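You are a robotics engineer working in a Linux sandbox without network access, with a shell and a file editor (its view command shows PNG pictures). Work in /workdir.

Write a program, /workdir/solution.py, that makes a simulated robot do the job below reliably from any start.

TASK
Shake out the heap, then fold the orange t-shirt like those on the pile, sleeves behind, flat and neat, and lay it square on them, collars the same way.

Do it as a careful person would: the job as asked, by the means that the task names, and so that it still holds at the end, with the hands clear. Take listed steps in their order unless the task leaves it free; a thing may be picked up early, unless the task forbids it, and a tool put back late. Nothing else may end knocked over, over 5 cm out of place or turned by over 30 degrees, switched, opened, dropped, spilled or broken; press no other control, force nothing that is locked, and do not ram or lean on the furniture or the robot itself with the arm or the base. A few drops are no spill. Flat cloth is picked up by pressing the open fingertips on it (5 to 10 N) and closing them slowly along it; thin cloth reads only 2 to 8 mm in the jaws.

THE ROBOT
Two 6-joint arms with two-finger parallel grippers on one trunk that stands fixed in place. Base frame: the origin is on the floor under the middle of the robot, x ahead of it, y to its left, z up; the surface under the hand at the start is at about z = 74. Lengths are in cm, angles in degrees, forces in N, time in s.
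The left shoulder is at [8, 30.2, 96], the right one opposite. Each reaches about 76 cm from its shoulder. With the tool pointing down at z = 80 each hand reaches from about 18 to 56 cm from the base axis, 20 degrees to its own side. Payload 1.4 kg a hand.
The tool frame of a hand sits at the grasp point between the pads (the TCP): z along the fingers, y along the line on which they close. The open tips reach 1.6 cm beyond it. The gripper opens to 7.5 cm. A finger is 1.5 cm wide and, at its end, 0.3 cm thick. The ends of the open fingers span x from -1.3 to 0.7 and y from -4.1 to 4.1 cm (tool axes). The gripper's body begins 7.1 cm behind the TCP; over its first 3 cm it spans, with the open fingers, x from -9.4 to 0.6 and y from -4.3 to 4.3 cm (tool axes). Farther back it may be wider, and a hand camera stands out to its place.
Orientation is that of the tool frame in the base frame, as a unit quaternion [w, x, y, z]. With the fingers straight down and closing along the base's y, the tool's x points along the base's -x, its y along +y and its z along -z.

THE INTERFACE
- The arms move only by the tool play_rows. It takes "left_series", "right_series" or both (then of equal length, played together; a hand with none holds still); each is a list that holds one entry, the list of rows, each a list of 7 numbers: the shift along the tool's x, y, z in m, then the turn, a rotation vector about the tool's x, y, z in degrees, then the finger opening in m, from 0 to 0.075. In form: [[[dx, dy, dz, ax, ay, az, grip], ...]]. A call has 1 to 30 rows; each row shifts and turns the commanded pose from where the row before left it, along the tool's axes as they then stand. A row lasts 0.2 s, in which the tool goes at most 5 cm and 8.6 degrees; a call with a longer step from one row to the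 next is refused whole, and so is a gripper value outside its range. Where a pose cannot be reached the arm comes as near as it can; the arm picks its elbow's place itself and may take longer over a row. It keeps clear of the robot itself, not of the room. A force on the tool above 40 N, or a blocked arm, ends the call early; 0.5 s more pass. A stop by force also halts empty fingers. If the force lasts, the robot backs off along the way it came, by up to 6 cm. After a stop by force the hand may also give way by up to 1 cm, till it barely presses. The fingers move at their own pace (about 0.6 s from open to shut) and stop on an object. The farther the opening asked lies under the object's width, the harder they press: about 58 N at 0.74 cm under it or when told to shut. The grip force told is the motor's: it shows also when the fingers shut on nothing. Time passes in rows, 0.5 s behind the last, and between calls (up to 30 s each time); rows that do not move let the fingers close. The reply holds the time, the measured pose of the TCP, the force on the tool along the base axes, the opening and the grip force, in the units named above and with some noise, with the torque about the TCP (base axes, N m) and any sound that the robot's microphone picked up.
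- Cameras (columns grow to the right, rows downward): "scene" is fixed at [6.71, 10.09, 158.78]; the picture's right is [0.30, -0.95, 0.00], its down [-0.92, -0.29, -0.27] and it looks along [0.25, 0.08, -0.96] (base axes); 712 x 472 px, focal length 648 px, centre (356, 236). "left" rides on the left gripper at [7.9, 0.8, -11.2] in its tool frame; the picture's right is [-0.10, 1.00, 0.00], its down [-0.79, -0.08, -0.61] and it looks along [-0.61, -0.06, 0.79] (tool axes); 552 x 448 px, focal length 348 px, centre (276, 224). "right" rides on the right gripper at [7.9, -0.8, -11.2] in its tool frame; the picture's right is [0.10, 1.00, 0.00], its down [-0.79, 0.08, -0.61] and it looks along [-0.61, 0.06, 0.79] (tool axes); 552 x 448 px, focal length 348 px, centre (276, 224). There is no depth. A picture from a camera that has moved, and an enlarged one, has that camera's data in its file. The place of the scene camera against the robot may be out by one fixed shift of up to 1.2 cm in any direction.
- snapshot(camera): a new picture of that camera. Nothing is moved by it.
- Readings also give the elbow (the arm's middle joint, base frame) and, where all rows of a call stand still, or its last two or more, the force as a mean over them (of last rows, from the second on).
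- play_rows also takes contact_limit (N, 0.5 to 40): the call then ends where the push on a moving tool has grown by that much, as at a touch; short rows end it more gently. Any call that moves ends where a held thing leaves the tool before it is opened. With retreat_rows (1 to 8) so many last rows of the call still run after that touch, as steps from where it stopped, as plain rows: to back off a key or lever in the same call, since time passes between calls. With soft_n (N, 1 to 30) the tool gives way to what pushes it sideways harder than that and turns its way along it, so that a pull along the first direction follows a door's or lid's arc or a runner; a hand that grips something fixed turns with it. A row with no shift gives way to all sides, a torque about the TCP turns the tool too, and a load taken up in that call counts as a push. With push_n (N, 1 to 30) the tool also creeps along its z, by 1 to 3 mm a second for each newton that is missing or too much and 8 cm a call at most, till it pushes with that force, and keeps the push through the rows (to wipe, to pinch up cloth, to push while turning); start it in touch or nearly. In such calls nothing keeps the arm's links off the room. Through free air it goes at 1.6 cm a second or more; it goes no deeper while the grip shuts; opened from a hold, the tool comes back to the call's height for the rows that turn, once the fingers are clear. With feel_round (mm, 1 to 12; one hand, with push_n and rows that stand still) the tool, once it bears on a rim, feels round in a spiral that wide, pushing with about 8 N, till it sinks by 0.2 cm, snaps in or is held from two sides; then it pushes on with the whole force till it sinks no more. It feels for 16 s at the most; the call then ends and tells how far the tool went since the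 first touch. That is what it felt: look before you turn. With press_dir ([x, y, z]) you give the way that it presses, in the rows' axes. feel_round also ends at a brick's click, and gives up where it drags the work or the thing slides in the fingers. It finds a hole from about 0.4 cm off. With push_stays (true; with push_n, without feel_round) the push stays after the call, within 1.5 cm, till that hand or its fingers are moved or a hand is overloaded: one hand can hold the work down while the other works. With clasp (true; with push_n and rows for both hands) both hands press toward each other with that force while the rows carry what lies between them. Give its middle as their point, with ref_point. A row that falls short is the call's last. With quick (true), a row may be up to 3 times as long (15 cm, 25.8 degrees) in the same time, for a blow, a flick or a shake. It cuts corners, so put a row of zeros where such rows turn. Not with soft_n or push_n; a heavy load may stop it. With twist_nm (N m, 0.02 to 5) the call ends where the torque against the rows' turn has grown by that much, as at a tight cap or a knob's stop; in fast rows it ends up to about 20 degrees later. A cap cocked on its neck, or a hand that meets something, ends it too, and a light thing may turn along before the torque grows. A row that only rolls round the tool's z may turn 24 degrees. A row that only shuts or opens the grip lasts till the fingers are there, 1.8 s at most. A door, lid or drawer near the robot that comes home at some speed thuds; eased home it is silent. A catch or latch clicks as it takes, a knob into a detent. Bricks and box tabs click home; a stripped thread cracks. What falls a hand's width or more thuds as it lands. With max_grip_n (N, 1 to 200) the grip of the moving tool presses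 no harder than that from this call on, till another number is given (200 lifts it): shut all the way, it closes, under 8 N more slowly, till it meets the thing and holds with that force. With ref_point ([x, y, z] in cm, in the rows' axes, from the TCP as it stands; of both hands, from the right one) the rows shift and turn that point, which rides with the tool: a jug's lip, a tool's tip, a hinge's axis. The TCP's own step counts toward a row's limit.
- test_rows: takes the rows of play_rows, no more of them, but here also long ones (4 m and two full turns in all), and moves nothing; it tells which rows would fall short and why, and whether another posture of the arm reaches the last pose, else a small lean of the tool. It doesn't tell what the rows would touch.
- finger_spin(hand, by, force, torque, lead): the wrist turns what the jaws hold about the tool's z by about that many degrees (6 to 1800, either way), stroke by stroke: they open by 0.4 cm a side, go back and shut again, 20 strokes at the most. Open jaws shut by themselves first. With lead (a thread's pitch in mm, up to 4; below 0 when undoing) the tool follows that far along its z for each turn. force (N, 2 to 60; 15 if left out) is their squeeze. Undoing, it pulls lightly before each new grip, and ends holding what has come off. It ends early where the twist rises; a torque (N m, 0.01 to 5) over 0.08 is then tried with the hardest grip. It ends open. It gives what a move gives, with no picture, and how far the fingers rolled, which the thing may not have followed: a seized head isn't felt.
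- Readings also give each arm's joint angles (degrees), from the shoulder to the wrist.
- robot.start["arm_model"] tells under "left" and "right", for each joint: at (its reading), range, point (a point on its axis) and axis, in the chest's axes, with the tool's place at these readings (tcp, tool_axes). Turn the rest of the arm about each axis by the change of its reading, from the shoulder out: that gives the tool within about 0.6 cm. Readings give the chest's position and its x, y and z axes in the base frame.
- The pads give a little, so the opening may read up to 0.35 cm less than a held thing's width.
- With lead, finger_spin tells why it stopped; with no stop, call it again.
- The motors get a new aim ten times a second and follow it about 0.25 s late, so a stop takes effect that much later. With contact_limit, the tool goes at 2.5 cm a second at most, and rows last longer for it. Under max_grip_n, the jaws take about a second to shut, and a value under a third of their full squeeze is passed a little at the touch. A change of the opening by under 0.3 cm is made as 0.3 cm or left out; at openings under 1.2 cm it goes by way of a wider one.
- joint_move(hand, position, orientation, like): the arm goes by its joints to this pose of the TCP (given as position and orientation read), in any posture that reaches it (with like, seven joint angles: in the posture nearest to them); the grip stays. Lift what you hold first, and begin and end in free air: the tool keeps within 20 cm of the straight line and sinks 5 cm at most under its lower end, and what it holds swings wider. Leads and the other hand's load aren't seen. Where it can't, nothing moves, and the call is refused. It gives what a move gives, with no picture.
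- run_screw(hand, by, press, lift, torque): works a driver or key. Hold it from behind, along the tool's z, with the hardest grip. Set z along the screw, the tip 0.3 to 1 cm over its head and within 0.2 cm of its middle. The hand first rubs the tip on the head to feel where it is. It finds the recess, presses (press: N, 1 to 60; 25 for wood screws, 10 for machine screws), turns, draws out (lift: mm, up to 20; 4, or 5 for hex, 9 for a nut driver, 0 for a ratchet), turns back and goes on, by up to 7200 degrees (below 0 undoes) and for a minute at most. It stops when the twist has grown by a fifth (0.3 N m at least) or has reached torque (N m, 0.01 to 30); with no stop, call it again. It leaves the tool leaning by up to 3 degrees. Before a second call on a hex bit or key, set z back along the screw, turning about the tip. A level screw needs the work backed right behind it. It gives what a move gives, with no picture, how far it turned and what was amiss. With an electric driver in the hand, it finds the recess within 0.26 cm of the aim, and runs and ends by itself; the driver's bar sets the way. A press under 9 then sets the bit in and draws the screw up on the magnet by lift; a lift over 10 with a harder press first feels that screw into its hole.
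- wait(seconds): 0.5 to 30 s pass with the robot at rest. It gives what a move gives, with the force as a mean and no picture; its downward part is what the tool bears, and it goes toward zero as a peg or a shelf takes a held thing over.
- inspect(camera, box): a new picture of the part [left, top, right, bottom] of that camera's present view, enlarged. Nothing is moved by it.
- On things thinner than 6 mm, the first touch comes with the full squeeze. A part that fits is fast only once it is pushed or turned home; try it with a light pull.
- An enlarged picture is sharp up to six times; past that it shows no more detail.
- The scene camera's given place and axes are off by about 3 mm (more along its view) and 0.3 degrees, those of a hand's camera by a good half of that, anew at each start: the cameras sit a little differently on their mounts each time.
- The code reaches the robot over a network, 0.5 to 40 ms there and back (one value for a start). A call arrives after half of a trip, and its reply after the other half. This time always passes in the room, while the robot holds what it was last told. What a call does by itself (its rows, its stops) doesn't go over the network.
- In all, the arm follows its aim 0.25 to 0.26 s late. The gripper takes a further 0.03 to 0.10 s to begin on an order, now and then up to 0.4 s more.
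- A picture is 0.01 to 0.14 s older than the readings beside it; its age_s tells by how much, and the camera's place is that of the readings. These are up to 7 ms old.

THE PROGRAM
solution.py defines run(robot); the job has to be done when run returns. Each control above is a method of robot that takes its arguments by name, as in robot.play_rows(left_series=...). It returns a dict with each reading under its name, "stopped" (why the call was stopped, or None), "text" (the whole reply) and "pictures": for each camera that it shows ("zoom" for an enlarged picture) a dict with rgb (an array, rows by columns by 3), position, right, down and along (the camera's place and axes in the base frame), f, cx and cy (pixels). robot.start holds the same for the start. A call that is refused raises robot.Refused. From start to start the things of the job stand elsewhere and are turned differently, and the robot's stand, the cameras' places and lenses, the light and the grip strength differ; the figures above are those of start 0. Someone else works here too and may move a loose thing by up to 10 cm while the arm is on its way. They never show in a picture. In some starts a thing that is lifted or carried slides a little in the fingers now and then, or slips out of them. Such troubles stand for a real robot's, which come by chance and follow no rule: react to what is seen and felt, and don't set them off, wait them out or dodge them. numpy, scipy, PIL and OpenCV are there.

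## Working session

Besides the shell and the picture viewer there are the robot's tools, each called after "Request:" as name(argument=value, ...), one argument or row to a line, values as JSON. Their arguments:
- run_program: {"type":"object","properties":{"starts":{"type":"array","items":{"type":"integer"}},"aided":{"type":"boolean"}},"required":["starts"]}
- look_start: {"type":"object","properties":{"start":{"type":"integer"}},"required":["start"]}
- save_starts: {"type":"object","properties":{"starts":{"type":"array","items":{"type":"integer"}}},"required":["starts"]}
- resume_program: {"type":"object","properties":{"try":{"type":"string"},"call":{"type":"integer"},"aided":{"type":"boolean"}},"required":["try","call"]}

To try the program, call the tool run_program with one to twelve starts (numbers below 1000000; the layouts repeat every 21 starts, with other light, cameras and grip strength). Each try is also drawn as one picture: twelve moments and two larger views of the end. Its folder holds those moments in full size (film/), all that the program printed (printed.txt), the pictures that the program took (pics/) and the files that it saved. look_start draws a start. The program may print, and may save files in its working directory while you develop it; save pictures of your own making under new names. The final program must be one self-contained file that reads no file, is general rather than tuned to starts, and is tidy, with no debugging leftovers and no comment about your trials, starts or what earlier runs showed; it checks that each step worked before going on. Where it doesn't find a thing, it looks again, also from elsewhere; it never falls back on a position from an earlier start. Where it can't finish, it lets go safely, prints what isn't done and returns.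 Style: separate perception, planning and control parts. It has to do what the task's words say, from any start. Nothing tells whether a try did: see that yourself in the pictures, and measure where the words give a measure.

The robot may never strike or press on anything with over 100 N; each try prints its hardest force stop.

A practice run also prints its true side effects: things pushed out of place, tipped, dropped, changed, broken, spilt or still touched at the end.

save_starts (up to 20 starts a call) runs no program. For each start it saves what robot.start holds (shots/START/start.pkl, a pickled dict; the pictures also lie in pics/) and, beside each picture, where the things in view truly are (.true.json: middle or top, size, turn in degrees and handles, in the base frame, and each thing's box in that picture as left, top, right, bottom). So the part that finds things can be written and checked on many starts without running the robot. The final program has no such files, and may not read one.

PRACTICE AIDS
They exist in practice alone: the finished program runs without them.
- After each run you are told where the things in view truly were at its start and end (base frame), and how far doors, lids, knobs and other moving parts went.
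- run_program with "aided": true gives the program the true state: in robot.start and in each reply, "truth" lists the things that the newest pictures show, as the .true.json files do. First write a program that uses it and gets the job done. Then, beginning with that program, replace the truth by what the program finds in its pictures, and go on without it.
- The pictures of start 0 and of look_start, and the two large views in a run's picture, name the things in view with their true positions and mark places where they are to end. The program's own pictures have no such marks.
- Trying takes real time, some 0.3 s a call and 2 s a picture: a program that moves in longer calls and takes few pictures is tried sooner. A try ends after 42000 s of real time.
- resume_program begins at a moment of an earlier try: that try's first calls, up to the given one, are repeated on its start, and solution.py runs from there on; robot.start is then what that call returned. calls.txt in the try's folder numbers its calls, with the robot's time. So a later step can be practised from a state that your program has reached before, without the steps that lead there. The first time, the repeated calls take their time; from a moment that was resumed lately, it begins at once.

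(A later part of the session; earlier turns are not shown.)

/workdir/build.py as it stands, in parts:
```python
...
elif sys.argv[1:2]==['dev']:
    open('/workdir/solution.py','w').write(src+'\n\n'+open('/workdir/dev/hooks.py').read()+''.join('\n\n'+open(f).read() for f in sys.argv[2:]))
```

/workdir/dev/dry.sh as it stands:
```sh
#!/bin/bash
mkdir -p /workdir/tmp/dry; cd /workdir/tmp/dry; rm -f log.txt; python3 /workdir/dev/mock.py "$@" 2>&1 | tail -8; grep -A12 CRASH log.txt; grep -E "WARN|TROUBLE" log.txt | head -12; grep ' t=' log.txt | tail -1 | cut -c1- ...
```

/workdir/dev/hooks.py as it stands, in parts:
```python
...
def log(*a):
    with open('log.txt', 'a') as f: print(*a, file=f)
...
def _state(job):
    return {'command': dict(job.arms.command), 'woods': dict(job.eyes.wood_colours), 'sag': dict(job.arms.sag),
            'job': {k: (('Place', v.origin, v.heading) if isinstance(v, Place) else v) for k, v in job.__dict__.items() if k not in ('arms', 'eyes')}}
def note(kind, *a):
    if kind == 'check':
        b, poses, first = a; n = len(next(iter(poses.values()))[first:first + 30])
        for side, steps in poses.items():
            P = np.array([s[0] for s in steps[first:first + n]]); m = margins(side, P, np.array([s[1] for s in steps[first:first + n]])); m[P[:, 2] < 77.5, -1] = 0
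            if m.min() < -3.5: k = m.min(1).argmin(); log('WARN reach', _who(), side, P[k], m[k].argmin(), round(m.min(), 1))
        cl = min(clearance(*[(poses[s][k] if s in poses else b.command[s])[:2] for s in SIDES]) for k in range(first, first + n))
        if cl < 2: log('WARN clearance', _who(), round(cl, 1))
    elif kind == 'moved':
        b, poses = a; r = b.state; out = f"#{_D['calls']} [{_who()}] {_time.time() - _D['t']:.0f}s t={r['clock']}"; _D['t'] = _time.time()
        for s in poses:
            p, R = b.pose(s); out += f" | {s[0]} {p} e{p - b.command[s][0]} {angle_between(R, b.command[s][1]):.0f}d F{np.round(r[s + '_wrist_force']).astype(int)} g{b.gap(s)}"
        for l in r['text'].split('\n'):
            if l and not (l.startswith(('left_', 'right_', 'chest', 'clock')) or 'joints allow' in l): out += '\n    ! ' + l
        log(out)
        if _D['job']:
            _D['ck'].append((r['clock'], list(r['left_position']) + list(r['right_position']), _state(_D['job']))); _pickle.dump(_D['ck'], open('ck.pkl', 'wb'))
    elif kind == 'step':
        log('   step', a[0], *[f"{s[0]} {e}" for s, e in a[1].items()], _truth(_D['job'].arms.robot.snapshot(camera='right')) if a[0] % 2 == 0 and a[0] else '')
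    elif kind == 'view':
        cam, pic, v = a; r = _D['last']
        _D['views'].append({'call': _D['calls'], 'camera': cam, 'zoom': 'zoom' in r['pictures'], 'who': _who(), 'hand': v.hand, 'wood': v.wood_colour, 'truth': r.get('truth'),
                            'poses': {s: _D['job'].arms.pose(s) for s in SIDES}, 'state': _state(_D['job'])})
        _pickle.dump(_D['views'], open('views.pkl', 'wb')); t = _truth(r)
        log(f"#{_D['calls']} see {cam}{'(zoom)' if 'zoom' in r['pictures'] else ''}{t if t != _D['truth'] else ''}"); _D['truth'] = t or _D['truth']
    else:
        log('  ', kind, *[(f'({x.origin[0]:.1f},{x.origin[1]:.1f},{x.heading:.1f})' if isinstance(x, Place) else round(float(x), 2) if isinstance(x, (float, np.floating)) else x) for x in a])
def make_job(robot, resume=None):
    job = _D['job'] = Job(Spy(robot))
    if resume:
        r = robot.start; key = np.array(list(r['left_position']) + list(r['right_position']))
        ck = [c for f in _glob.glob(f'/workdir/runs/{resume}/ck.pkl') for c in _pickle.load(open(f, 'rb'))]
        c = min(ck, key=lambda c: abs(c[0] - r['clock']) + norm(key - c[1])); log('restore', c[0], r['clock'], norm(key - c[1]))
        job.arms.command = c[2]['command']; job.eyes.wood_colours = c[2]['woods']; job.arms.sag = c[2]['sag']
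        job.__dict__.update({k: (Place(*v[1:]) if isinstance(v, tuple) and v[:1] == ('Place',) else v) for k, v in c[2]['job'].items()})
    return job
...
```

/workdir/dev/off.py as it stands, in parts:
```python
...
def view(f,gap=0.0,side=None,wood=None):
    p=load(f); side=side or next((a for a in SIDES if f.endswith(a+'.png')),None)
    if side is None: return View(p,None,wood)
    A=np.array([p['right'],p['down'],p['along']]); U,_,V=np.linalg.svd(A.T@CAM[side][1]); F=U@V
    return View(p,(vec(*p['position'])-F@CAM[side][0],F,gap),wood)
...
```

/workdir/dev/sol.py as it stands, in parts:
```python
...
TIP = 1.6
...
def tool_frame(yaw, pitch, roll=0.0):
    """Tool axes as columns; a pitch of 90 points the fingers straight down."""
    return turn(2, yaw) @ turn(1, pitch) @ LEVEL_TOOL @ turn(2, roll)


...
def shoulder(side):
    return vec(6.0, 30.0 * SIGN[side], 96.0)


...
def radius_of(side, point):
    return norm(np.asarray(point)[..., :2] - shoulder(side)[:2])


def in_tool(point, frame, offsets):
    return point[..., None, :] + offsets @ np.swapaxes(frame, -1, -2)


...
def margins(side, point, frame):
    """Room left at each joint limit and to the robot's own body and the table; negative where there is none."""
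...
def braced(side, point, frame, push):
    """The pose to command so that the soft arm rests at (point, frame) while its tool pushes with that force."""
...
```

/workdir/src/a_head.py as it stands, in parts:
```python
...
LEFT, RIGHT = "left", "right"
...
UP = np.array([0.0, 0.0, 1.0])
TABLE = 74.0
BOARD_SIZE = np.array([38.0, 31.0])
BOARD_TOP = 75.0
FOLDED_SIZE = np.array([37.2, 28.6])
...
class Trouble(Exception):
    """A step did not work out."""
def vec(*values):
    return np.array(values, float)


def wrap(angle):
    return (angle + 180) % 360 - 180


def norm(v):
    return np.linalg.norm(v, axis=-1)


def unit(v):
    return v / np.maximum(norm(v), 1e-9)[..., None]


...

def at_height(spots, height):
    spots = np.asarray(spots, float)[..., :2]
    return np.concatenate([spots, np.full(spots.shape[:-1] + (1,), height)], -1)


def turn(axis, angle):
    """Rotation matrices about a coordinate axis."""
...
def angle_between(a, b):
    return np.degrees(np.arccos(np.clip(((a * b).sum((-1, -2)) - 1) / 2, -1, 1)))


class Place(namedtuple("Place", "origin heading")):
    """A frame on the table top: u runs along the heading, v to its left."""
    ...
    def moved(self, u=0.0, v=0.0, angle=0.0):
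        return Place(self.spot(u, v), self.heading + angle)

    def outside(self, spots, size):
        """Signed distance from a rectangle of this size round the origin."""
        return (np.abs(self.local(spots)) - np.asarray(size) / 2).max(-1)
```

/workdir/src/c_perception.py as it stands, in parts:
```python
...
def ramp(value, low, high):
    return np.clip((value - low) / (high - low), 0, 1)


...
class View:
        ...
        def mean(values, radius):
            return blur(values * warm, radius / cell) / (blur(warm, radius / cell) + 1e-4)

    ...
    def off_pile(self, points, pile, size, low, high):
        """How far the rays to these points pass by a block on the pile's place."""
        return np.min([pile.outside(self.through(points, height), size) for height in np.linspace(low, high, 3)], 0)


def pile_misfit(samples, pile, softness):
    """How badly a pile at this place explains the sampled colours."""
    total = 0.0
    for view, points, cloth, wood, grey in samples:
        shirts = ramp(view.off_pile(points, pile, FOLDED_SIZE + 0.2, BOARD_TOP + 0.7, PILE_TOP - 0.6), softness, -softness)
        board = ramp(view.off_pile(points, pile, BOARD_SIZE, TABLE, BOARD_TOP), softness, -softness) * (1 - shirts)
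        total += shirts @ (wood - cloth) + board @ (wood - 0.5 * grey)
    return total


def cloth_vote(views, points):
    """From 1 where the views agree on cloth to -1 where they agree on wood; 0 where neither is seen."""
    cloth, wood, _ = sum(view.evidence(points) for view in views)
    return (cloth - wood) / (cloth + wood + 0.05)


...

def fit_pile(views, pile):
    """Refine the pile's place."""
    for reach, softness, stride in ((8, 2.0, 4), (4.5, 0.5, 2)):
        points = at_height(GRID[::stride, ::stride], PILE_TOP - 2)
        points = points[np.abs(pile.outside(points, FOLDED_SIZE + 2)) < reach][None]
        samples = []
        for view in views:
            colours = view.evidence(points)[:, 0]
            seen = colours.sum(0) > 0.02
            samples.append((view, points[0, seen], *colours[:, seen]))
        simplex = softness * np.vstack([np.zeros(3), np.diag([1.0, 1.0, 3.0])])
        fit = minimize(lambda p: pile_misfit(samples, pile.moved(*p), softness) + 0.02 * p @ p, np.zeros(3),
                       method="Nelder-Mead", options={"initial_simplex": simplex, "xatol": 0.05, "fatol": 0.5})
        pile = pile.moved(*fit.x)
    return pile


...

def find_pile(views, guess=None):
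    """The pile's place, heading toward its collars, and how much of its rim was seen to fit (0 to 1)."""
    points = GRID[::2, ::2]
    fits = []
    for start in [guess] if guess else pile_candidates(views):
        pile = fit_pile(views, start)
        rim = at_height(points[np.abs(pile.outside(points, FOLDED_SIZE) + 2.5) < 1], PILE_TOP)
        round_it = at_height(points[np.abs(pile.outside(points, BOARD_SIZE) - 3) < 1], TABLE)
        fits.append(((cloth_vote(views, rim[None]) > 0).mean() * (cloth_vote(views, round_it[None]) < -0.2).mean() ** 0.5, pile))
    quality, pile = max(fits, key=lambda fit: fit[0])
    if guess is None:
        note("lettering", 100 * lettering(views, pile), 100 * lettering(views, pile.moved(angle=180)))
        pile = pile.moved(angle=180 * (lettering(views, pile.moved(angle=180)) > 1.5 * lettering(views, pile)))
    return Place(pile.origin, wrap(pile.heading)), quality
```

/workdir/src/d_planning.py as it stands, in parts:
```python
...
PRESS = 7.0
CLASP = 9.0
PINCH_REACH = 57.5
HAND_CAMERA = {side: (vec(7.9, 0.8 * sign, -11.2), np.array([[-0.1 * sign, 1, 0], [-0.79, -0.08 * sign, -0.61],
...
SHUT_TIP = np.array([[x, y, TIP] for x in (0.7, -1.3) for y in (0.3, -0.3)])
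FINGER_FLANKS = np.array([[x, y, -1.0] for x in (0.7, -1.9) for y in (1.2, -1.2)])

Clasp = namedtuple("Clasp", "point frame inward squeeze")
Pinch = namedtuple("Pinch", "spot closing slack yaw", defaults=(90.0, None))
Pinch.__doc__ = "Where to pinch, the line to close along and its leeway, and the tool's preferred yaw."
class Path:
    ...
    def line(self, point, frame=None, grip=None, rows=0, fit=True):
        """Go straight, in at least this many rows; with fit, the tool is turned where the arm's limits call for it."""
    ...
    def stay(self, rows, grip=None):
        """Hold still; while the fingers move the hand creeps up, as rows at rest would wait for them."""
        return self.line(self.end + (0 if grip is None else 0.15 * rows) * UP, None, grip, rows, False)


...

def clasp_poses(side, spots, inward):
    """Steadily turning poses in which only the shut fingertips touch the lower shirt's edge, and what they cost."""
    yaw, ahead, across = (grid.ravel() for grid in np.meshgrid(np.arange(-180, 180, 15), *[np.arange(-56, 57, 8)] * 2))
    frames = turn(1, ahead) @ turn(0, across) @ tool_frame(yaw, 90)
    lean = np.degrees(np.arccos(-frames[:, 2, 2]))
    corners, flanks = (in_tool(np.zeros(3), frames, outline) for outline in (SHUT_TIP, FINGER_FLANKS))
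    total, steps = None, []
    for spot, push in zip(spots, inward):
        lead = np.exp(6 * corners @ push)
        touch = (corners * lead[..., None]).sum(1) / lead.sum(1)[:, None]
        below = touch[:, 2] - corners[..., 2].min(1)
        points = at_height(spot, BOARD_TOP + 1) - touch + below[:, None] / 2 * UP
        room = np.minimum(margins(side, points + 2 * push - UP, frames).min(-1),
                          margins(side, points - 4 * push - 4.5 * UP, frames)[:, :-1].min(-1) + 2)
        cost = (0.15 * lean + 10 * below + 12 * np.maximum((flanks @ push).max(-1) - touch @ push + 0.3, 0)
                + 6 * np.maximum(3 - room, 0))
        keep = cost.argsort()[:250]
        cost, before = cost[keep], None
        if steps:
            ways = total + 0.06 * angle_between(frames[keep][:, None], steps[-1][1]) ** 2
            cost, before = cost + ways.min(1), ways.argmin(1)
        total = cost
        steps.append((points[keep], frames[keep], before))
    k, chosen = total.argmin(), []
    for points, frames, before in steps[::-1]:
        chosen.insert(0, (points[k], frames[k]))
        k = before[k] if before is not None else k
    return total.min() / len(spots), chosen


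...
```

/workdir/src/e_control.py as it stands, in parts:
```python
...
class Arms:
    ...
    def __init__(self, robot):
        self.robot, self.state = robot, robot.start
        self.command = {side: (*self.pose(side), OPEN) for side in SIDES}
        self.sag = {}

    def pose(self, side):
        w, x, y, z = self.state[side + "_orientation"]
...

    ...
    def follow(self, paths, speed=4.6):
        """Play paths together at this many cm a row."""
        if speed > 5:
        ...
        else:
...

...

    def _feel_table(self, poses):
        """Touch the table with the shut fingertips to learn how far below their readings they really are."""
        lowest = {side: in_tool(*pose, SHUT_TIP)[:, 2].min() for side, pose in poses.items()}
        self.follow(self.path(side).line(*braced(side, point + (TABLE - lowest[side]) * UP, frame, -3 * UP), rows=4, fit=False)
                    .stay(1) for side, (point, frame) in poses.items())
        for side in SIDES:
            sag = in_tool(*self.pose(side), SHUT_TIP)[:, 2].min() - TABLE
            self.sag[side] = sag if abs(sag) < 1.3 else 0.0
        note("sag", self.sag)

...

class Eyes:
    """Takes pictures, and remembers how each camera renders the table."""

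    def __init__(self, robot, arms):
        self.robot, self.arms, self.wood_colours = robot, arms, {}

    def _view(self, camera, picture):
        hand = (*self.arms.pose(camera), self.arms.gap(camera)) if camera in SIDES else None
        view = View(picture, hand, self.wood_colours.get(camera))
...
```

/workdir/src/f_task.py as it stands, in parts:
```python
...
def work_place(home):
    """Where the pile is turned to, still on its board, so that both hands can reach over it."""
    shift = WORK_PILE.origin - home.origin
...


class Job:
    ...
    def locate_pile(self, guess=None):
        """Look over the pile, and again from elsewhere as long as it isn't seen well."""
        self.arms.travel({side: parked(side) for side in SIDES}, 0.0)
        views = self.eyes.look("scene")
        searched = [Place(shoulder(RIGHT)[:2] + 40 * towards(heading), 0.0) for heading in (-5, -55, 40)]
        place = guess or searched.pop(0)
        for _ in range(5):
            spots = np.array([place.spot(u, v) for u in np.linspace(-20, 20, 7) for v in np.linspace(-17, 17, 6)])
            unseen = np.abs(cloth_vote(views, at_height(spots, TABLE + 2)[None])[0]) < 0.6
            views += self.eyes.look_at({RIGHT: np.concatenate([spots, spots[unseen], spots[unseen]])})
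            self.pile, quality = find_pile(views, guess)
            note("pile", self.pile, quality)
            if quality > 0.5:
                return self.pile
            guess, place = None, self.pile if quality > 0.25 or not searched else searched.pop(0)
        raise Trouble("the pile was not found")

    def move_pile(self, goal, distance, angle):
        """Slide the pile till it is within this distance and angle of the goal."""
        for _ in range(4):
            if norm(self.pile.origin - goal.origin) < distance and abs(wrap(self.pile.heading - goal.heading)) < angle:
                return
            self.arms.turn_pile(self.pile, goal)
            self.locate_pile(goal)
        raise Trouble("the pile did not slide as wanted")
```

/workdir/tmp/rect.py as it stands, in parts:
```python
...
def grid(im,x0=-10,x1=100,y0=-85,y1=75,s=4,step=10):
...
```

```bash
cd /workdir && for s in 1 3 24 28; do echo "== $s"; grep -E "PARAM|step|  pile|clasp \{|TROUBLE|sag|see right P" runs/035_start$s/log.txt | cut -c1-170 | sed 's/array//g; s/np.float64//g; s/ g0.0//g; s/   */ /g' | head -30; done; grep "turn_pile\]" runs/035_start3/log.txt | cut -c1-170 | head -12
```

```text
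== 1
PARAM 10 0
 pile (46.0,-32.9,9.3) 0.65
 sag {'left': (0.5396309759241547), 'right': (0.05469978146831522)}
 clasp {'left': ([ 0.4, -0.9, 0.6]), 'right': ([0.1, 0.6, 0.3])} 0.76
 step 0 l [-0. -0.2 0.4] r [-0.1 0.3 -0.1] 
 step 0 l [-0.1 -0.3 0.6] r [-0. 0.5 -0.2] 
 step 0 l [-0.2 -0.4 0.6] r [-0. 0.6 -0.3] 
 step 1 l [-1.1 -1. 0.4] r [ 0.8 -0.1 -0.3] 
 step 2 l [-1.8 -0.8 -0.3] r [ 0.3 -0. -0.1] P76 [45.1, -32.9] -10.0 P78 [45.9, -33.2] -11.0 P74 [45.7, -33.4] 9.0
 step 3 l [-1.3 -0.8 -0.3] r [0.2 0.2 0.6] 
 step 4 l [-2.1 -1. -0.4] r [ 1.8 -0.6 1.1] P76 [46.1, -33.3] -24.0 P74 [45.7, -33.4] 9.0 P78 [47.3, -33.9] -30.0
 step 5 l [-2.3 -1.2 -0.8] r [ 2.7 -1.1 0.7] 
 step 6 l [-2. -0.1 -1. ] r [ 3.2 -1.5 0.7] P74 [45.7, -33.4] 9.0 P76 [47.9, -34.0] -38.0 P78 [49.6, -35.2] -48.0
TROUBLE a move ended early: stopped in row 3 (right hand): the force on the tool passed its limit at 40 N (the readings are from after the stop); the commanded pose is no
== 3
PARAM 7 1.5
#4 see right P78 [49.6, -30.2] 17.0 P76 [48.8, -29.8] 14.0 P74 [49.4, -30.0] 15.0
 pile (49.6,-29.3,15.2) 0.71
 sag {'left': (1.2524068503308996), 'right': (-0.02165378302879617)}
 clasp {'left': ([ 0.4, -1.3, 1.7]), 'right': ([-0.1, 0.7, 0.3])} 1.06
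 step 0 l [-0. -0. -0.1] r [-0.1 0.3 0. ] 
 step 0 l [-0.1 -0.3 -0. ] r [-0.4 1. -0.2] 
 step 0 l [-0.1 -0.5 0.3] r [-0.4 1.3 -0.4] 
 step 1 l [-0.9 -0.8 -0.2] r [ 0.2 1.2 -0.7] 
 step 2 l [-1.5 -0.7 -0.3] r [-0.4 1.4 0. ] P76 [47.9, -29.7] -3.0 P78 [48.8, -29.7] -3.0 P74 [49.4, -30.0] 15.0
 step 3 l [-1.9 -1. -0.3] r [-0.7 1.2 0.2] 
 step 4 l [-2.3 -0.8 -0.4] r [0.4 0.4 0.5] P76 [47.2, -30.8] -19.0 P74 [49.4, -30.0] 15.0 P78 [48.0, -31.1] -20.0
 step 5 l [-3.5 -0.1 -1. ] r [ 1.5 -0.3 0.9] 
 step 6 l [-3. -0.1 -0.4] r [ 2.4 -0.9 0.5] P74 [49.4, -30.0] 15.0 P76 [48.2, -31.2] -28.0 P78 [49.4, -31.7] -34.0
 step 7 l [-1.8 0.4 0.4] r [ 2.6 -1.1 0.3] 
 step 8 l [-1.3 0.5 0.3] r [ 2.1 -0.9 0.2] P74 [49.4, -30.0] 15.0 P76 [48.9, -32.9] -46.0 P78 [50.1, -34.3] -56.0
#33 see right P78 [50.3, -34.8] -56.0 P76 [49.0, -33.1] -47.0 P74 [49.4, -30.0] 15.0
 pile (47.9,-32.3,-56.9) 0.62
 clasp {'left': ([-1.6, -0.4, 0.8]), 'right': ([ 0.8, 0.3, -0.1])} 1.2
 step 0 l [-0.8 0.3 -1.8] r [ 0.1 0.1 -0.1] 
 step 0 l [-1.6 -0.3 -1.7] r [0.5 0.4 0.1] 
 step 0 l [-2.2 -0.4 -1.5] r [0.9 0.6 0.3] 
TROUBLE a move ended early: stopped in row 3 (right hand): the force on the tool passed its limit at 40 N (the readings are from after the stop); the commanded pose is no
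== 24
PARAM 10 1.5
#5 see right P78 [49.6, -30.2] 17.0 P76 [48.8, -29.8] 14.0 P74 [49.4, -30.0] 15.0
 pile (49.0,-29.9,14.8) 0.89
 sag {'left': (1.264659178981418), 'right': (0.01469978146830897)}
 clasp {'left': ([ 0.4, -1. , 1.6]), 'right': ([-0.2, 0.8, 0.2])} 0.98
 step 0 l [-0. -0.1 0.1] r [-0.5 0.7 -0.4] 
 step 0 l [-0. -0.4 0.5] r [-0.7 1.3 -0.4] 
 step 0 l [-0. -0.5 0.6] r [-0.8 1.4 -0.4] 
 step 1 l [-0.9 -1.1 0.4] r [ 0.2 1.1 -0.2] 
 step 2 l [-2.2 -1.1 -0.4] r [0.1 1.2 0.2] P76 [48.1, -30.2] -4.0 P74 [49.4, -29.9] 15.0 P78 [48.9, -30.4] -5.0
 step 3 l [-2.1 -1.8 -0.8] r [0.3 0.8 0.6] 
 step 4 l [-3.6 -1.3 -1.5] r [ 1.9 -0.3 0.9] P74 [49.4, -29.9] 15.0 P76 [48.1, -32.1] -19.0 P78 [48.9, -32.6] -25.0
 step 5 l [-4.7 -0.4 -1.6] r [ 2.9 -1. 0.7] 
 step 6 l [-5. 0.9 -1.4] r [ 3.2 -2.1 0.3] P74 [49.5, -30.1] 15.0 P76 [49.1, -32.3] -25.0 P78 [50.6, -33.0] -38.0
 step 7 l [-2.9 1.2 -1. ] r [ 3. -1.3 0.1] 
#33 see right P78 [49.4, -36.2] -53.0 P76 [49.2, -35.6] -39.0 P74 [51.0, -33.3] 10.0
 pile (48.7,-35.5,-45.6) 0.82
 clasp {'left': ([-1.5, -0.6, -0.2]), 'right': ([ 0.1, 1.1, -0.2])} 1.15
 step 0 l [-0.6 -0. -1.7] r [ 0. 0.3 -0.2] 
 step 0 l [-1.9 -0.9 -1.6] r [ 0.1 0.8 -0.2] 
 step 0 l [-2.8 -1.1 -1.5] r [-0.4 1.6 -0.1] 
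 step 1 l [-2.5 -1.4 0.3] r [-1.4 2.8 -0.1] 
 step 2 l [-2.6 -4.1 3.5] r [-1.6 3.9 -0. ] P78 [50.5, -33.5] -47.0 P76 [50.6, -32.9] -32.0 P74 [51.0, -33.3] 10.0
 step 3 l [-1.1 -4. 4.1] r [-2.6 4.6 -0.2] 
 step 4 l [ 0. -3.8 3.6] r [-3.3 4.9 -0.2] P74 [51.0, -33.3] 10.0 P78 [51.5, -32.9] -47.0 P76 [51.8, -32.3] -32.0
 step 5 l [ 1.4 -3.5 3.7] r [-3.9 4.8 -0.1] 
 step 6 l [ 3. -2.9 4.4] r [-4.6 4.4 -0.2] P74 [51.0, -33.3] 10.0 P78 [53.4, -32.0] -46.0 P76 [53.6, -31.2] -32.0
#58 see right P78 [53.4, -31.9] -46.0 P76 [53.7, -31.2] -32.0 P74 [51.0, -33.3] 10.0
 pile (51.3,-32.7,9.6) 0.58
== 28
PARAM 7 0
 pile (40.6,-32.5,0.3) 0.84
 sag {'left': (-0.06308850295123136), 'right': (0.6405699675667194)}
 clasp {'left': ([ 0.1, -0.7, -0.1]), 'right': ([0. , 0.7, 0.6])} 0.71
 step 0 l [-0. -0.1 0.1] r [-0.1 0.3 -0.5] 
 step 0 l [-0.3 -0.3 0.2] r [-0.2 0.7 -0.6] 
 step 0 l [-0.9 -0.6 0.3] r [-0.1 0.9 -0.5] 
 step 1 l [-1.3 -0.5 0.8] r [-0.4 1. 0.6] 
 step 2 l [-1. -0.6 0.2] r [-0.7 0.8 0.1] P74 [40.8, -32.0] 1.0 P76 [42.2, -33.8] -22.0 P78 [43.0, -33.9] -21.0
 step 3 l [-1.1 -0.9 -0.1] r [-0.1 -0.1 0.8] 
 step 4 l [-0.9 -1. -0.4] r [ 0.7 -0.7 0.8] P74 [40.8, -32.0] 1.0 P76 [44.6, -35.4] -39.0 P78 [45.5, -36.1] -42.0
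 step 5 l [-1.6 -0.2 -0.7] r [ 0.4 -0.8 0.9] 
 step 6 l [-1.6 -0.3 -0.7] r [-0.5 -0.2 0.8] P74 [41.0, -32.1] 0.0 P76 [44.4, -35.6] -58.0 P78 [45.3, -36.7] -65.0
 pile (44.3,-36.5,-63.4) 0.7
 clasp {'left': ([-0.4, 0.6, -0.9]), 'right': ([1.2, 0.5, 0.7])} 0.71
 step 0 l [-0.8 0.1 -1.4] r [0.5 0.1 0.4] 
 step 0 l [-1.1 -0. -1.4] r [1. 0.3 0.5] 
 step 0 l [-2.2 -0.2 -1.3] r [1.9 0.5 0.5] 
 step 1 l [-2.1 -1.6 1.5] r [1.6 1.5 0. ] 
 step 2 l [-2.1 -2.1 1.7] r [ 0.6 2.9 -0.3] P76 [41.7, -36.1] -44.0 P74 [40.8, -32.4] 0.0 P78 [45.5, -35.4] -55.0
 step 3 l [-1.8 -3. 2.5] r [-0.1 4.5 -0.2] 
 step 4 l [-1. -3.2 2.1] r [-1.2 5.8 -0.1] P76 [41.7, -36.2] -44.0 P74 [40.8, -32.4] 0.0 P78 [45.5, -35.5] -55.0
 step 5 l [ 0. -3.3 1.6] r [-2.6 6.6 -0. ] 
 step 6 l [ 1.8 -3.5 3.1] r [-3.8 6.5 0. ] P76 [41.9, -36.6] -43.0 P74 [40.8, -32.4] 0.0 P78 [45.7, -35.9] -54.0
#56 see right P78 [45.8, -36.0] -54.0 P76 [42.0, -36.7] -43.0 P74 [40.8, -32.4] 0.0
 pile (41.7,-33.4,0.2) 0.56
#6 [travel<_close_in<turn_pile] 6s t=9.6 | l [ 33.2 -12.5  79.8] e[-0.8  0.5 -0. ] 2d F[-1  0  1] g0.0 | r [ 39.1 -51.6  80.9] e[-0.6  0.3  0.8] 2d F[1 1 1] g0.0
#7 [_close_in<turn_pile] 1s t=10.5 | l [ 33.7 -13.2  78.3] e[-0.3 -0.1  0.9] 1d F[-2  0  2] g0.0 | r [ 39.6 -52.   78.5] e[-0.1 -0.1  0.9] 1d F[0 0 2] g0.0
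#8 [_feel_table<_close_in<turn_pile] 1s t=12.1 | l [ 33.4 -12.9  76.8] e[ 0.8 -2.   4.2] 5d F[-2  5 14] g0.0 | r [ 39.1 -51.6  75.6] e[ 0.5 -0.3  1.6] 2d F[ 1 -2  7] g0.0
#9 [_close_in<turn_pile] 1s t=13.0 | l [ 33.5 -12.8  77.2] e[-0.4  0.3 -1.2] 1d F[ 1  0 -4] g0.0 | r [ 39.1 -51.5  77.3] e[-0.6  0.4 -1.3] 1d F[ 0  0 -3] g0.0
#10 [_close_in<turn_pile] 1s t=13.9 | l [ 34.2 -13.7  78.2] e[-0.   0.3 -0.4] 1d F[-1  2  0] g0.0 | r [ 38.7 -50.9  76.8] e[-0.7  0.  -0.7] 2d F[ 4 -4 -2] g0.0
#11 [_close_in<turn_pile] 1s t=14.8 | l [ 34.6 -15.   79.5] e[0.2 0.1 0.7] 1d F[-2  5  1] g0.0 | r [ 39.3 -50.2  77.3] e[-0.4 -0.2 -0.8] 1d F[ 4 -4 -2] g0.0
#12 [_close_in<turn_pile] 1s t=15.8 | l [ 34.8 -15.9  78.9] e[0.2 0.1 0.7] 1d F[-2  6  1] g0.0 | r [ 38.7 -49.   77.5] e[-0.6 -0.1 -0.8] 2d F[ 4 -3 -2] g0.0
#13 [_close_in<turn_pile] 1s t=16.7 | l [ 35.5 -18.4  79. ] e[ 0.3 -0.1  1. ] 2d F[-2  6  1] g0.0 | r [ 38.4 -47.1  77.9] e[-0.3 -0.6 -0.4] 1d F[ 4 -5  0] g0.0
#14 [turn_pile] 2s t=17.8 | l [ 35.5 -18.5  78.5] e[0.5 0.5 0.6] 1d F[-4  6  3] g0.0 | r [ 38.3 -46.8  77.6] e[ 1.2 -1.5  1.2] 4d F[ 1 -2  2] g0.0
#15 [turn_pile] 2s t=19.0 | l [ 35.4 -18.7  78.6] e[ 0.3  1.7 -1. ] 3d F[-3  6  1] g0.0 | r [ 38.  -46.1  77.3] e[ 1.2 -1.9  0.9] 5d F[ 0 -1  2] g0.0
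#16 [turn_pile] 2s t=20.1 | l [ 35.4 -18.9  78.9] e[ 0.2  2.8 -3.1] 7d F[-2  8 -1] g0.0 | r [ 38.  -45.9  77.2] e[ 1.5 -2.7  0.6] 7d F[ 0 -6  1] g0.0
#17 [turn_pile] 2s t=21.3 | l [ 36.2 -17.6  78.5] e[ 0.1  2.5 -2.7] 7d F[ 1  2 -1] g0.0 | r [ 35.4 -44.4  76.9] e[ 1.7 -2.5 -0.4] 7d F[ 4 -6  0] g0.0
```

View /workdir/runs/035_start1/film.png

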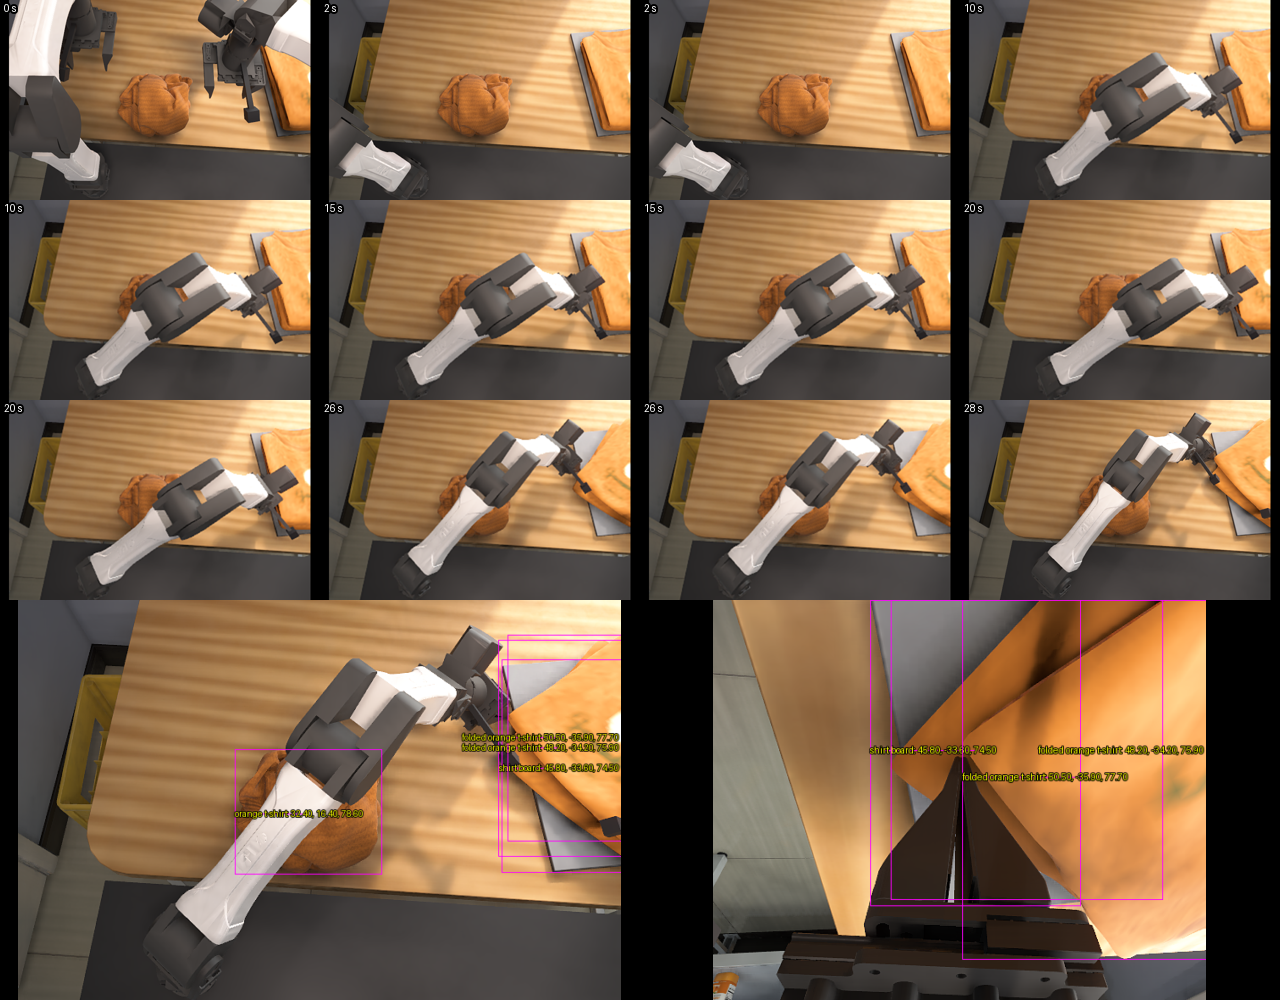

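```bash
cd /workdir; python3 - <<'E'
p='src/d_planning.py'; s=open(p).read()
s=s[:s.index('def clasp_poses(')]+'''def after_push(origin, heading, push):
    """Where pushes (place on the edge, inward normal and travel, in the pile's axes) take a pile that slides evenly."""
    spot, normal, travel = push[..., :2], push[..., 2:4], push[..., 4]
    lever = spot[..., 0] * normal[..., 1] - spot[..., 1] * normal[..., 0]
    shift = travel / (1 + (lever / SLIDING_RADIUS) ** 2)
    angle = np.degrees(shift * lever / SLIDING_RADIUS ** 2)
    return origin + (shift * np.sinc(angle / 360))[..., None] * turned(normal, heading + angle / 2), heading + angle


def push_cost(origin, heading, push, board):
    """How awkward these pushes are for the right arm, and how near they bring the pile to tipping off its board."""
    cost = 1 + 0.05 * push[..., 4]
    for part in (0, 1):
        centre, angle = after_push(origin, heading, push * (1, 1, 1, 1, part))
        normal = turned(push[..., 2:4], angle)
        spot = centre + turned(push[..., :2], angle) - 4 * (1 - part) * normal
        outward = (unit(spot - shoulder(RIGHT)[:2]) * normal).sum(-1)
        radius = radius_of(RIGHT, spot)
        excess = np.max([radius - np.interp(outward, (-0.8, -0.1), (47, 64)), 21 - radius, 22 - spot[..., 0],
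                         norm(centre - board.origin) - 9], 0)
        cost = cost + 2 * np.maximum(excess, 0) ** 2
    return cost


def plan_push(pile, goal, board, tolerance):
    """The first of up to two pushes that bring the pile nearest to the goal."""
    pushes = np.array([[*(FOLDED_SIZE / 2 * (part * np.abs(normal[::-1]) - normal)), *normal, travel]
                       for normal in np.array([(1, 0), (-1, 0), (0, 1), (0, -1)]) for part in (-0.84, -0.5, 0, 0.5, 0.84)
                       for travel in np.arange(1.5, 26, 1.5)])

    def miss(origin, heading):
        return (norm(origin - goal.origin) / tolerance[0]) ** 2 + (wrap(heading - goal.heading) / tolerance[1]) ** 2

    origin, heading = after_push(pile.origin, pile.heading, pushes)
    second = origin[:, None], heading[:, None], pushes[None]
    rest = np.minimum(miss(origin, heading), (push_cost(*second, board) + miss(*after_push(*second))).min(1))
    return pushes[(push_cost(pile.origin, pile.heading, pushes, board) + rest).argmin()]


def push_poses(pile, push):
    """Steadily turning poses in which the shut fingertips lead along a push, low on the lower shirt's edge."""
    yaw, ahead, across = (grid.ravel() for grid in np.meshgrid(np.arange(-180, 180, 10), *[np.arange(-48, 49, 6)] * 2))
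    frames = turn(1, ahead) @ turn(0, across) @ tool_frame(yaw, 90)
    lean = np.degrees(np.arccos(-frames[:, 2, 2]))
    corners, flanks = (in_tool(np.zeros(3), frames, outline) for outline in (SHUT_TIP, FINGER_FLANKS))
    total, steps = None, []
    for part in np.linspace(0, 1, 2 + int(push[4] / 4)):
        place = Place(*after_push(pile.origin, pile.heading, push * (1, 1, 1, 1, part)))
        inward = at_height(push[2:4] @ place.axes, 0)
        lead = np.exp(6 * corners @ inward)
        touch = (corners * lead[..., None]).sum(1) / lead.sum(1)[:, None]
        below = touch[:, 2] - corners[..., 2].min(1)
        points = at_height(place.spot(*push[:2]), PUSH_HEIGHT) - touch + below[:, None] * UP
        room = np.minimum(margins(RIGHT, points + 2 * inward, frames).min(-1),
                          margins(RIGHT, points - 4 * inward - 4 * UP, frames)[:, :-1].min(-1) + 2)
        cost = (0.1 * lean + 10 * below + 15 * np.maximum((flanks @ inward).max(-1) - touch @ inward + 0.6, 0)
                + 6 * np.maximum(3 - room, 0))
        keep = cost.argsort()[:300]
        cost, before = cost[keep], None
        if steps:
            ways = total + 0.04 * angle_between(frames[keep][:, None], steps[-1][1]) ** 2
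            cost, before = cost + ways.min(1), ways.argmin(1)
        total = cost
        steps.append((points[keep], frames[keep], inward, before))
    note("push cost", total.min() / len(steps))
    k, chosen = total.argmin(), []
    for points, frames, inward, before in steps[::-1]:
        chosen.insert(0, (points[k], frames[k], inward))
        k = before[k] if before is not None else k
    return chosen
'''
s=s.replace('CLASP = 9.0\n','PUSH_HEIGHT = BOARD_TOP + 0.6\nSLIDING_RADIUS = 19.0\n').replace('Clasp = namedtuple("Clasp", "point frame inward squeeze")\n','')
open(p,'w').write(s)
p='src/a_head.py'; s=open(p).read()
s=s.replace('def at_height(','''def turned(v, angle):
    return (turn(2, angle)[..., :2, :2] @ v[..., None])[..., 0]


def at_height(''')
open(p,'w').write(s)
p='src/e_control.py'; s=open(p).read()
a,b=s.index('    def _feel_table('),s.index('class Eyes')
s=s[:a]+'''    def _feel_floor(self, point, frame, floor):
        """Touch down with the right hand's shut fingertips; gives how far below their reading they really are."""
        point = point + (floor - in_tool(point, frame, SHUT_TIP)[:, 2].min()) * UP
        self.travel({RIGHT: (point + 12 * UP, frame)}, 0.0, {RIGHT: (point + 4 * UP, frame)})
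        self.follow([self.path(RIGHT).line(*braced(RIGHT, point, frame, -2 * UP), rows=6, fit=False).stay(1)])
        sag = in_tool(*self.pose(RIGHT), SHUT_TIP)[:, 2].min() - floor
        note("sag", floor, sag)
        return sag if -0.7 < sag < 1.3 else 0.0

    def push_pile(self, pile, push, board):
        """Push the lower shirt over its board with the right hand, minding the fingertips' height all the way."""
        poses = push_poses(pile, push)
        point, frame, inward = poses[0]
        gaps = {back: board.outside(point + TIP * frame[:, 2] - back * inward, BOARD_SIZE) for back in np.arange(3.5, 9)}
        back = min(gaps, key=lambda back: back + 4 * max(0, 2 - abs(gaps[back])))
        sag = self._feel_floor(point - back * inward, frame, TABLE if gaps[back] > 0 else BOARD_TOP)
        ways = [(point - back * inward + 0.8 * UP, frame), (point - 3 * inward, frame), (point - 2.2 * inward, frame)]
        ways += [(point + inward * (1.0 if step else 0.0), frame) for step, (point, frame, inward) in enumerate(poses)]
        raised = 0.0
        for step, (point, frame) in enumerate(ways):
            self.follow([self.path(RIGHT).line(point + (sag + raised) * UP, frame, rows=2, fit=False)], speed=1.8)
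            note("step", step, {RIGHT: self.pose(RIGHT)[0] - point - sag * UP})
            raised += 0.6 * np.clip(point[2] + sag - self.pose(RIGHT)[0][2], -1, 1) * (step > 0)
        path, inward = self.path(RIGHT), poses[-1][2]
        self.follow([path.line(path.end - 3 * inward + 0.5 * UP, rows=2, fit=False).line(path.end - inward + 10 * UP)])


'''+s[b:]
s=s.replace("        self.sag = {}\n","")
open(p,'w').write(s)
p='src/f_task.py'; s=open(p).read()
s=s[:s.index('    def move_pile(')]+'''    def move_pile(self, goal, tolerance):
        """Nudge the pile round on its board till it is within this distance and angle of the goal."""
        for _ in range(6):
            if norm(self.pile.origin - goal.origin) < tolerance[0] and abs(wrap(self.pile.heading - goal.heading)) < tolerance[1]:
                return
            push = plan_push(self.pile, goal, self.home, 0.6 * vec(*tolerance))
            expected = Place(*after_push(self.pile.origin, self.pile.heading, push))
            note("push", push, expected)
            self.arms.push_pile(self.pile, push, self.home)
            self.locate_pile(expected)
        raise Trouble("the pile did not slide as wanted")
'''
s=s.replace("views += self.eyes.look_at","views += self.eyes.look_at").replace("find_pile(views, guess)","find_pile(views, guess, self.home)")
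open(p,'w').write(s)
p='src/c_perception.py'; s=open(p).read()
s=s.replace("def pile_misfit(samples, pile, softness):","def pile_misfit(samples, pile, board, softness):")
s=s.replace('''        board = ramp(view.off_pile(points, pile, BOARD_SIZE, TABLE, BOARD_TOP), softness, -softness) * (1 - shirts)
        total += shirts @ (wood - cloth) + board @ (wood - 0.5 * grey)
''','''        total += shirts @ (wood + (board is not None) * 0.5 * grey - cloth)
        if board is None:
            rim = ramp(view.off_pile(points, pile, BOARD_SIZE, TABLE, BOARD_TOP), softness, -softness) * (1 - shirts)
            total += rim @ (wood - 0.5 * grey)
''')
s=s.replace("def fit_pile(views, pile):","def fit_pile(views, pile, board):").replace("pile.moved(*p), softness)","pile.moved(*p), board, softness)")
s=s.replace("def find_pile(views, guess=None):","def find_pile(views, guess=None, board=None):").replace("fit_pile(views, start)","fit_pile(views, start, board)")
s=s.replace("(cloth_vote(views, round_it[None]) < -0.2).mean() ** 0.5","(cloth_vote(views, round_it[None]) < (0.2 if board else -0.2)).mean() ** 0.5")
open(p,'w').write(s)
p='dev/hooks.py'; s=open(p).read()
s=s.replace(" 'sag': dict(job.arms.sag),","").replace("; job.arms.sag = c[2]['sag']","").replace("if a[0] % 2 == 0 and a[0] else ''","if 0 else ''")
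open(p,'w').write(s)
E
cat > dev/t_pile.py <<'E'
def go(robot):
    _os.environ['NOT'] = '1'
    job = make_job(robot)
    job.home = job.locate_pile(); goal = work_place(job.home); note('goal', goal)
    job.move_pile(goal, (4, 7)); log('AT WORK')
    job.move_pile(job.home, (2, 4)); log('HOME')
E
echo 'find_pile=lambda views,guess=None,board=None:(guess or Place(*true_pile(START)),1.0)' > tmp/fake.py
python3 build.py; python3 build.py dev dev/t_pile.py; for s in 0 10 18 19; do bash dev/dry.sh $s /workdir/tmp/fake.py; grep -E "push |AT" tmp/dry/log.txt | tr '\n' ' '; echo; done; rm -f tmp/tk/*
```

```text
WARN reach _feel_floor<push_pile<move_pile right [ 24.4 -35.4  74.9] 7 -4.4
WARN reach _feel_floor<push_pile<move_pile right [ 25.3 -33.9  74.9] 7 -5.7
TROUBLE the pile did not slide as wanted
#81 [travel<look_at<locate_pile] 0s t=94.6 | r [ 52.9 -27.8 
   push [ 9.3 14.3  0.  -1.   9. ] (44.5,-46.2,-27.7)    push cost 8.95    push [-15.6 -14.3   0.    1.   19.5] (52.3,-37.7,-56.6)    push cost 9.77    push [-15.6 -14.3   0.    1.    1.5] (53.0,-37.2,-58.8)    push cost 8.89    push [-15.6 -14.3   0.    1.    1.5] (53.8,-36.7,-61.0)    push cost 7.78    push [-15.6 -14.3   0.    1.    1.5] (54.6,-36.3,-63.2)    push cost 7.01    push [-18.6 -12.    1.    0.    1.5] (55.1,-37.3,-61.2)    push cost 6.43 
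TROUBLE the pile did not slide as wanted
#85 [travel<look_at<locate_pile] 0s t=107.0 | r [ 52.1 -39.4
   push [ 9.3 14.3  0.  -1.  12. ] (60.9,-35.8,5.7)    push cost 8.99    push [-15.6 -14.3   0.    1.   25.5] (64.3,-21.3,-32.0)    push cost 7.78    push [-18.6  12.    1.    0.    7.5] (68.6,-24.5,-42.2)    push cost 7.61    push [-18.6  12.    1.    0.    1.5] (69.4,-25.2,-44.3)    push cost 7.71    push [-18.6  12.    1.    0.    1.5] (70.1,-26.0,-46.3)    push cost 8.25    push [-18.6  12.    1.    0.    1.5] (70.9,-26.8,-48.4)    push cost 8.3 
WARN reach travel<_feel_floor<push_pile right [ 20.4 -62.   79.5] 3 -5.2
WARN reach _feel_floor<push_pile<move_pile right [ 20.4 -61.9  78.6] 3 -4.0
TROUBLE the pile did not slide as wanted
#142 [travel<look_at<locate_pile] 0s t=158.3 | r [ 45.2 -45.
   push [15.6 14.3  0.  -1.  16.5] (39.7,-46.4,-11.4)    push cost 7.08    push [-15.6 -14.3   0.    1.   25.5] (47.3,-33.5,-49.1)    push cost 11.29    push [-18.6  12.    1.    0.    4.5] (49.2,-36.0,-55.3)    push cost 6.68 AT WORK    push [-15.6  14.3   0.   -1.   22.5] (41.0,-46.3,-22.0)    push cost 11.72    push [ 15.6 -14.3   0.    1.   21. ] (42.4,-34.0,9.1)    push cost 10.33    push [-9.3 14.3  0.  -1.   3. ] (42.8,-36.4,12.7)    push cost 6.82    push [  0.  -14.3   0.    1.    1.5] (42.5,-35.0,12.7)    push cost 7.82    push [ 0.  14.3  0.  -1.   1.5] (42.8,-36.4,12.7)    push cost 6.71    push [  0.  -14.3   0.    1.    1.5] (42.5,-35.0,12.7)    push cost 7.82 
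TROUBLE the pile did not slide as wanted
#93 [travel<look_at<locate_pile] 0s t=104.9 | r [ 51.7 -40.8
   push [15.6 14.3  0.  -1.  16.5] (48.1,-41.2,-0.4)    push cost 7.8    push [-15.6 -14.3   0.    1.   24. ] (52.5,-27.8,-35.9)    push cost 8.39    push [-18.6  12.    1.    0.    6. ] (55.8,-30.5,-44.1)    push cost 6.78    push [-18.6  12.    1.    0.    1.5] (56.5,-31.3,-46.1)    push cost 6.72    push [-18.6  12.    1.    0.    1.5] (57.3,-32.1,-48.2)    push cost 6.7    push [-15.6 -14.3   0.    1.    1.5] (57.9,-31.5,-50.4)    push cost 6.77 
```

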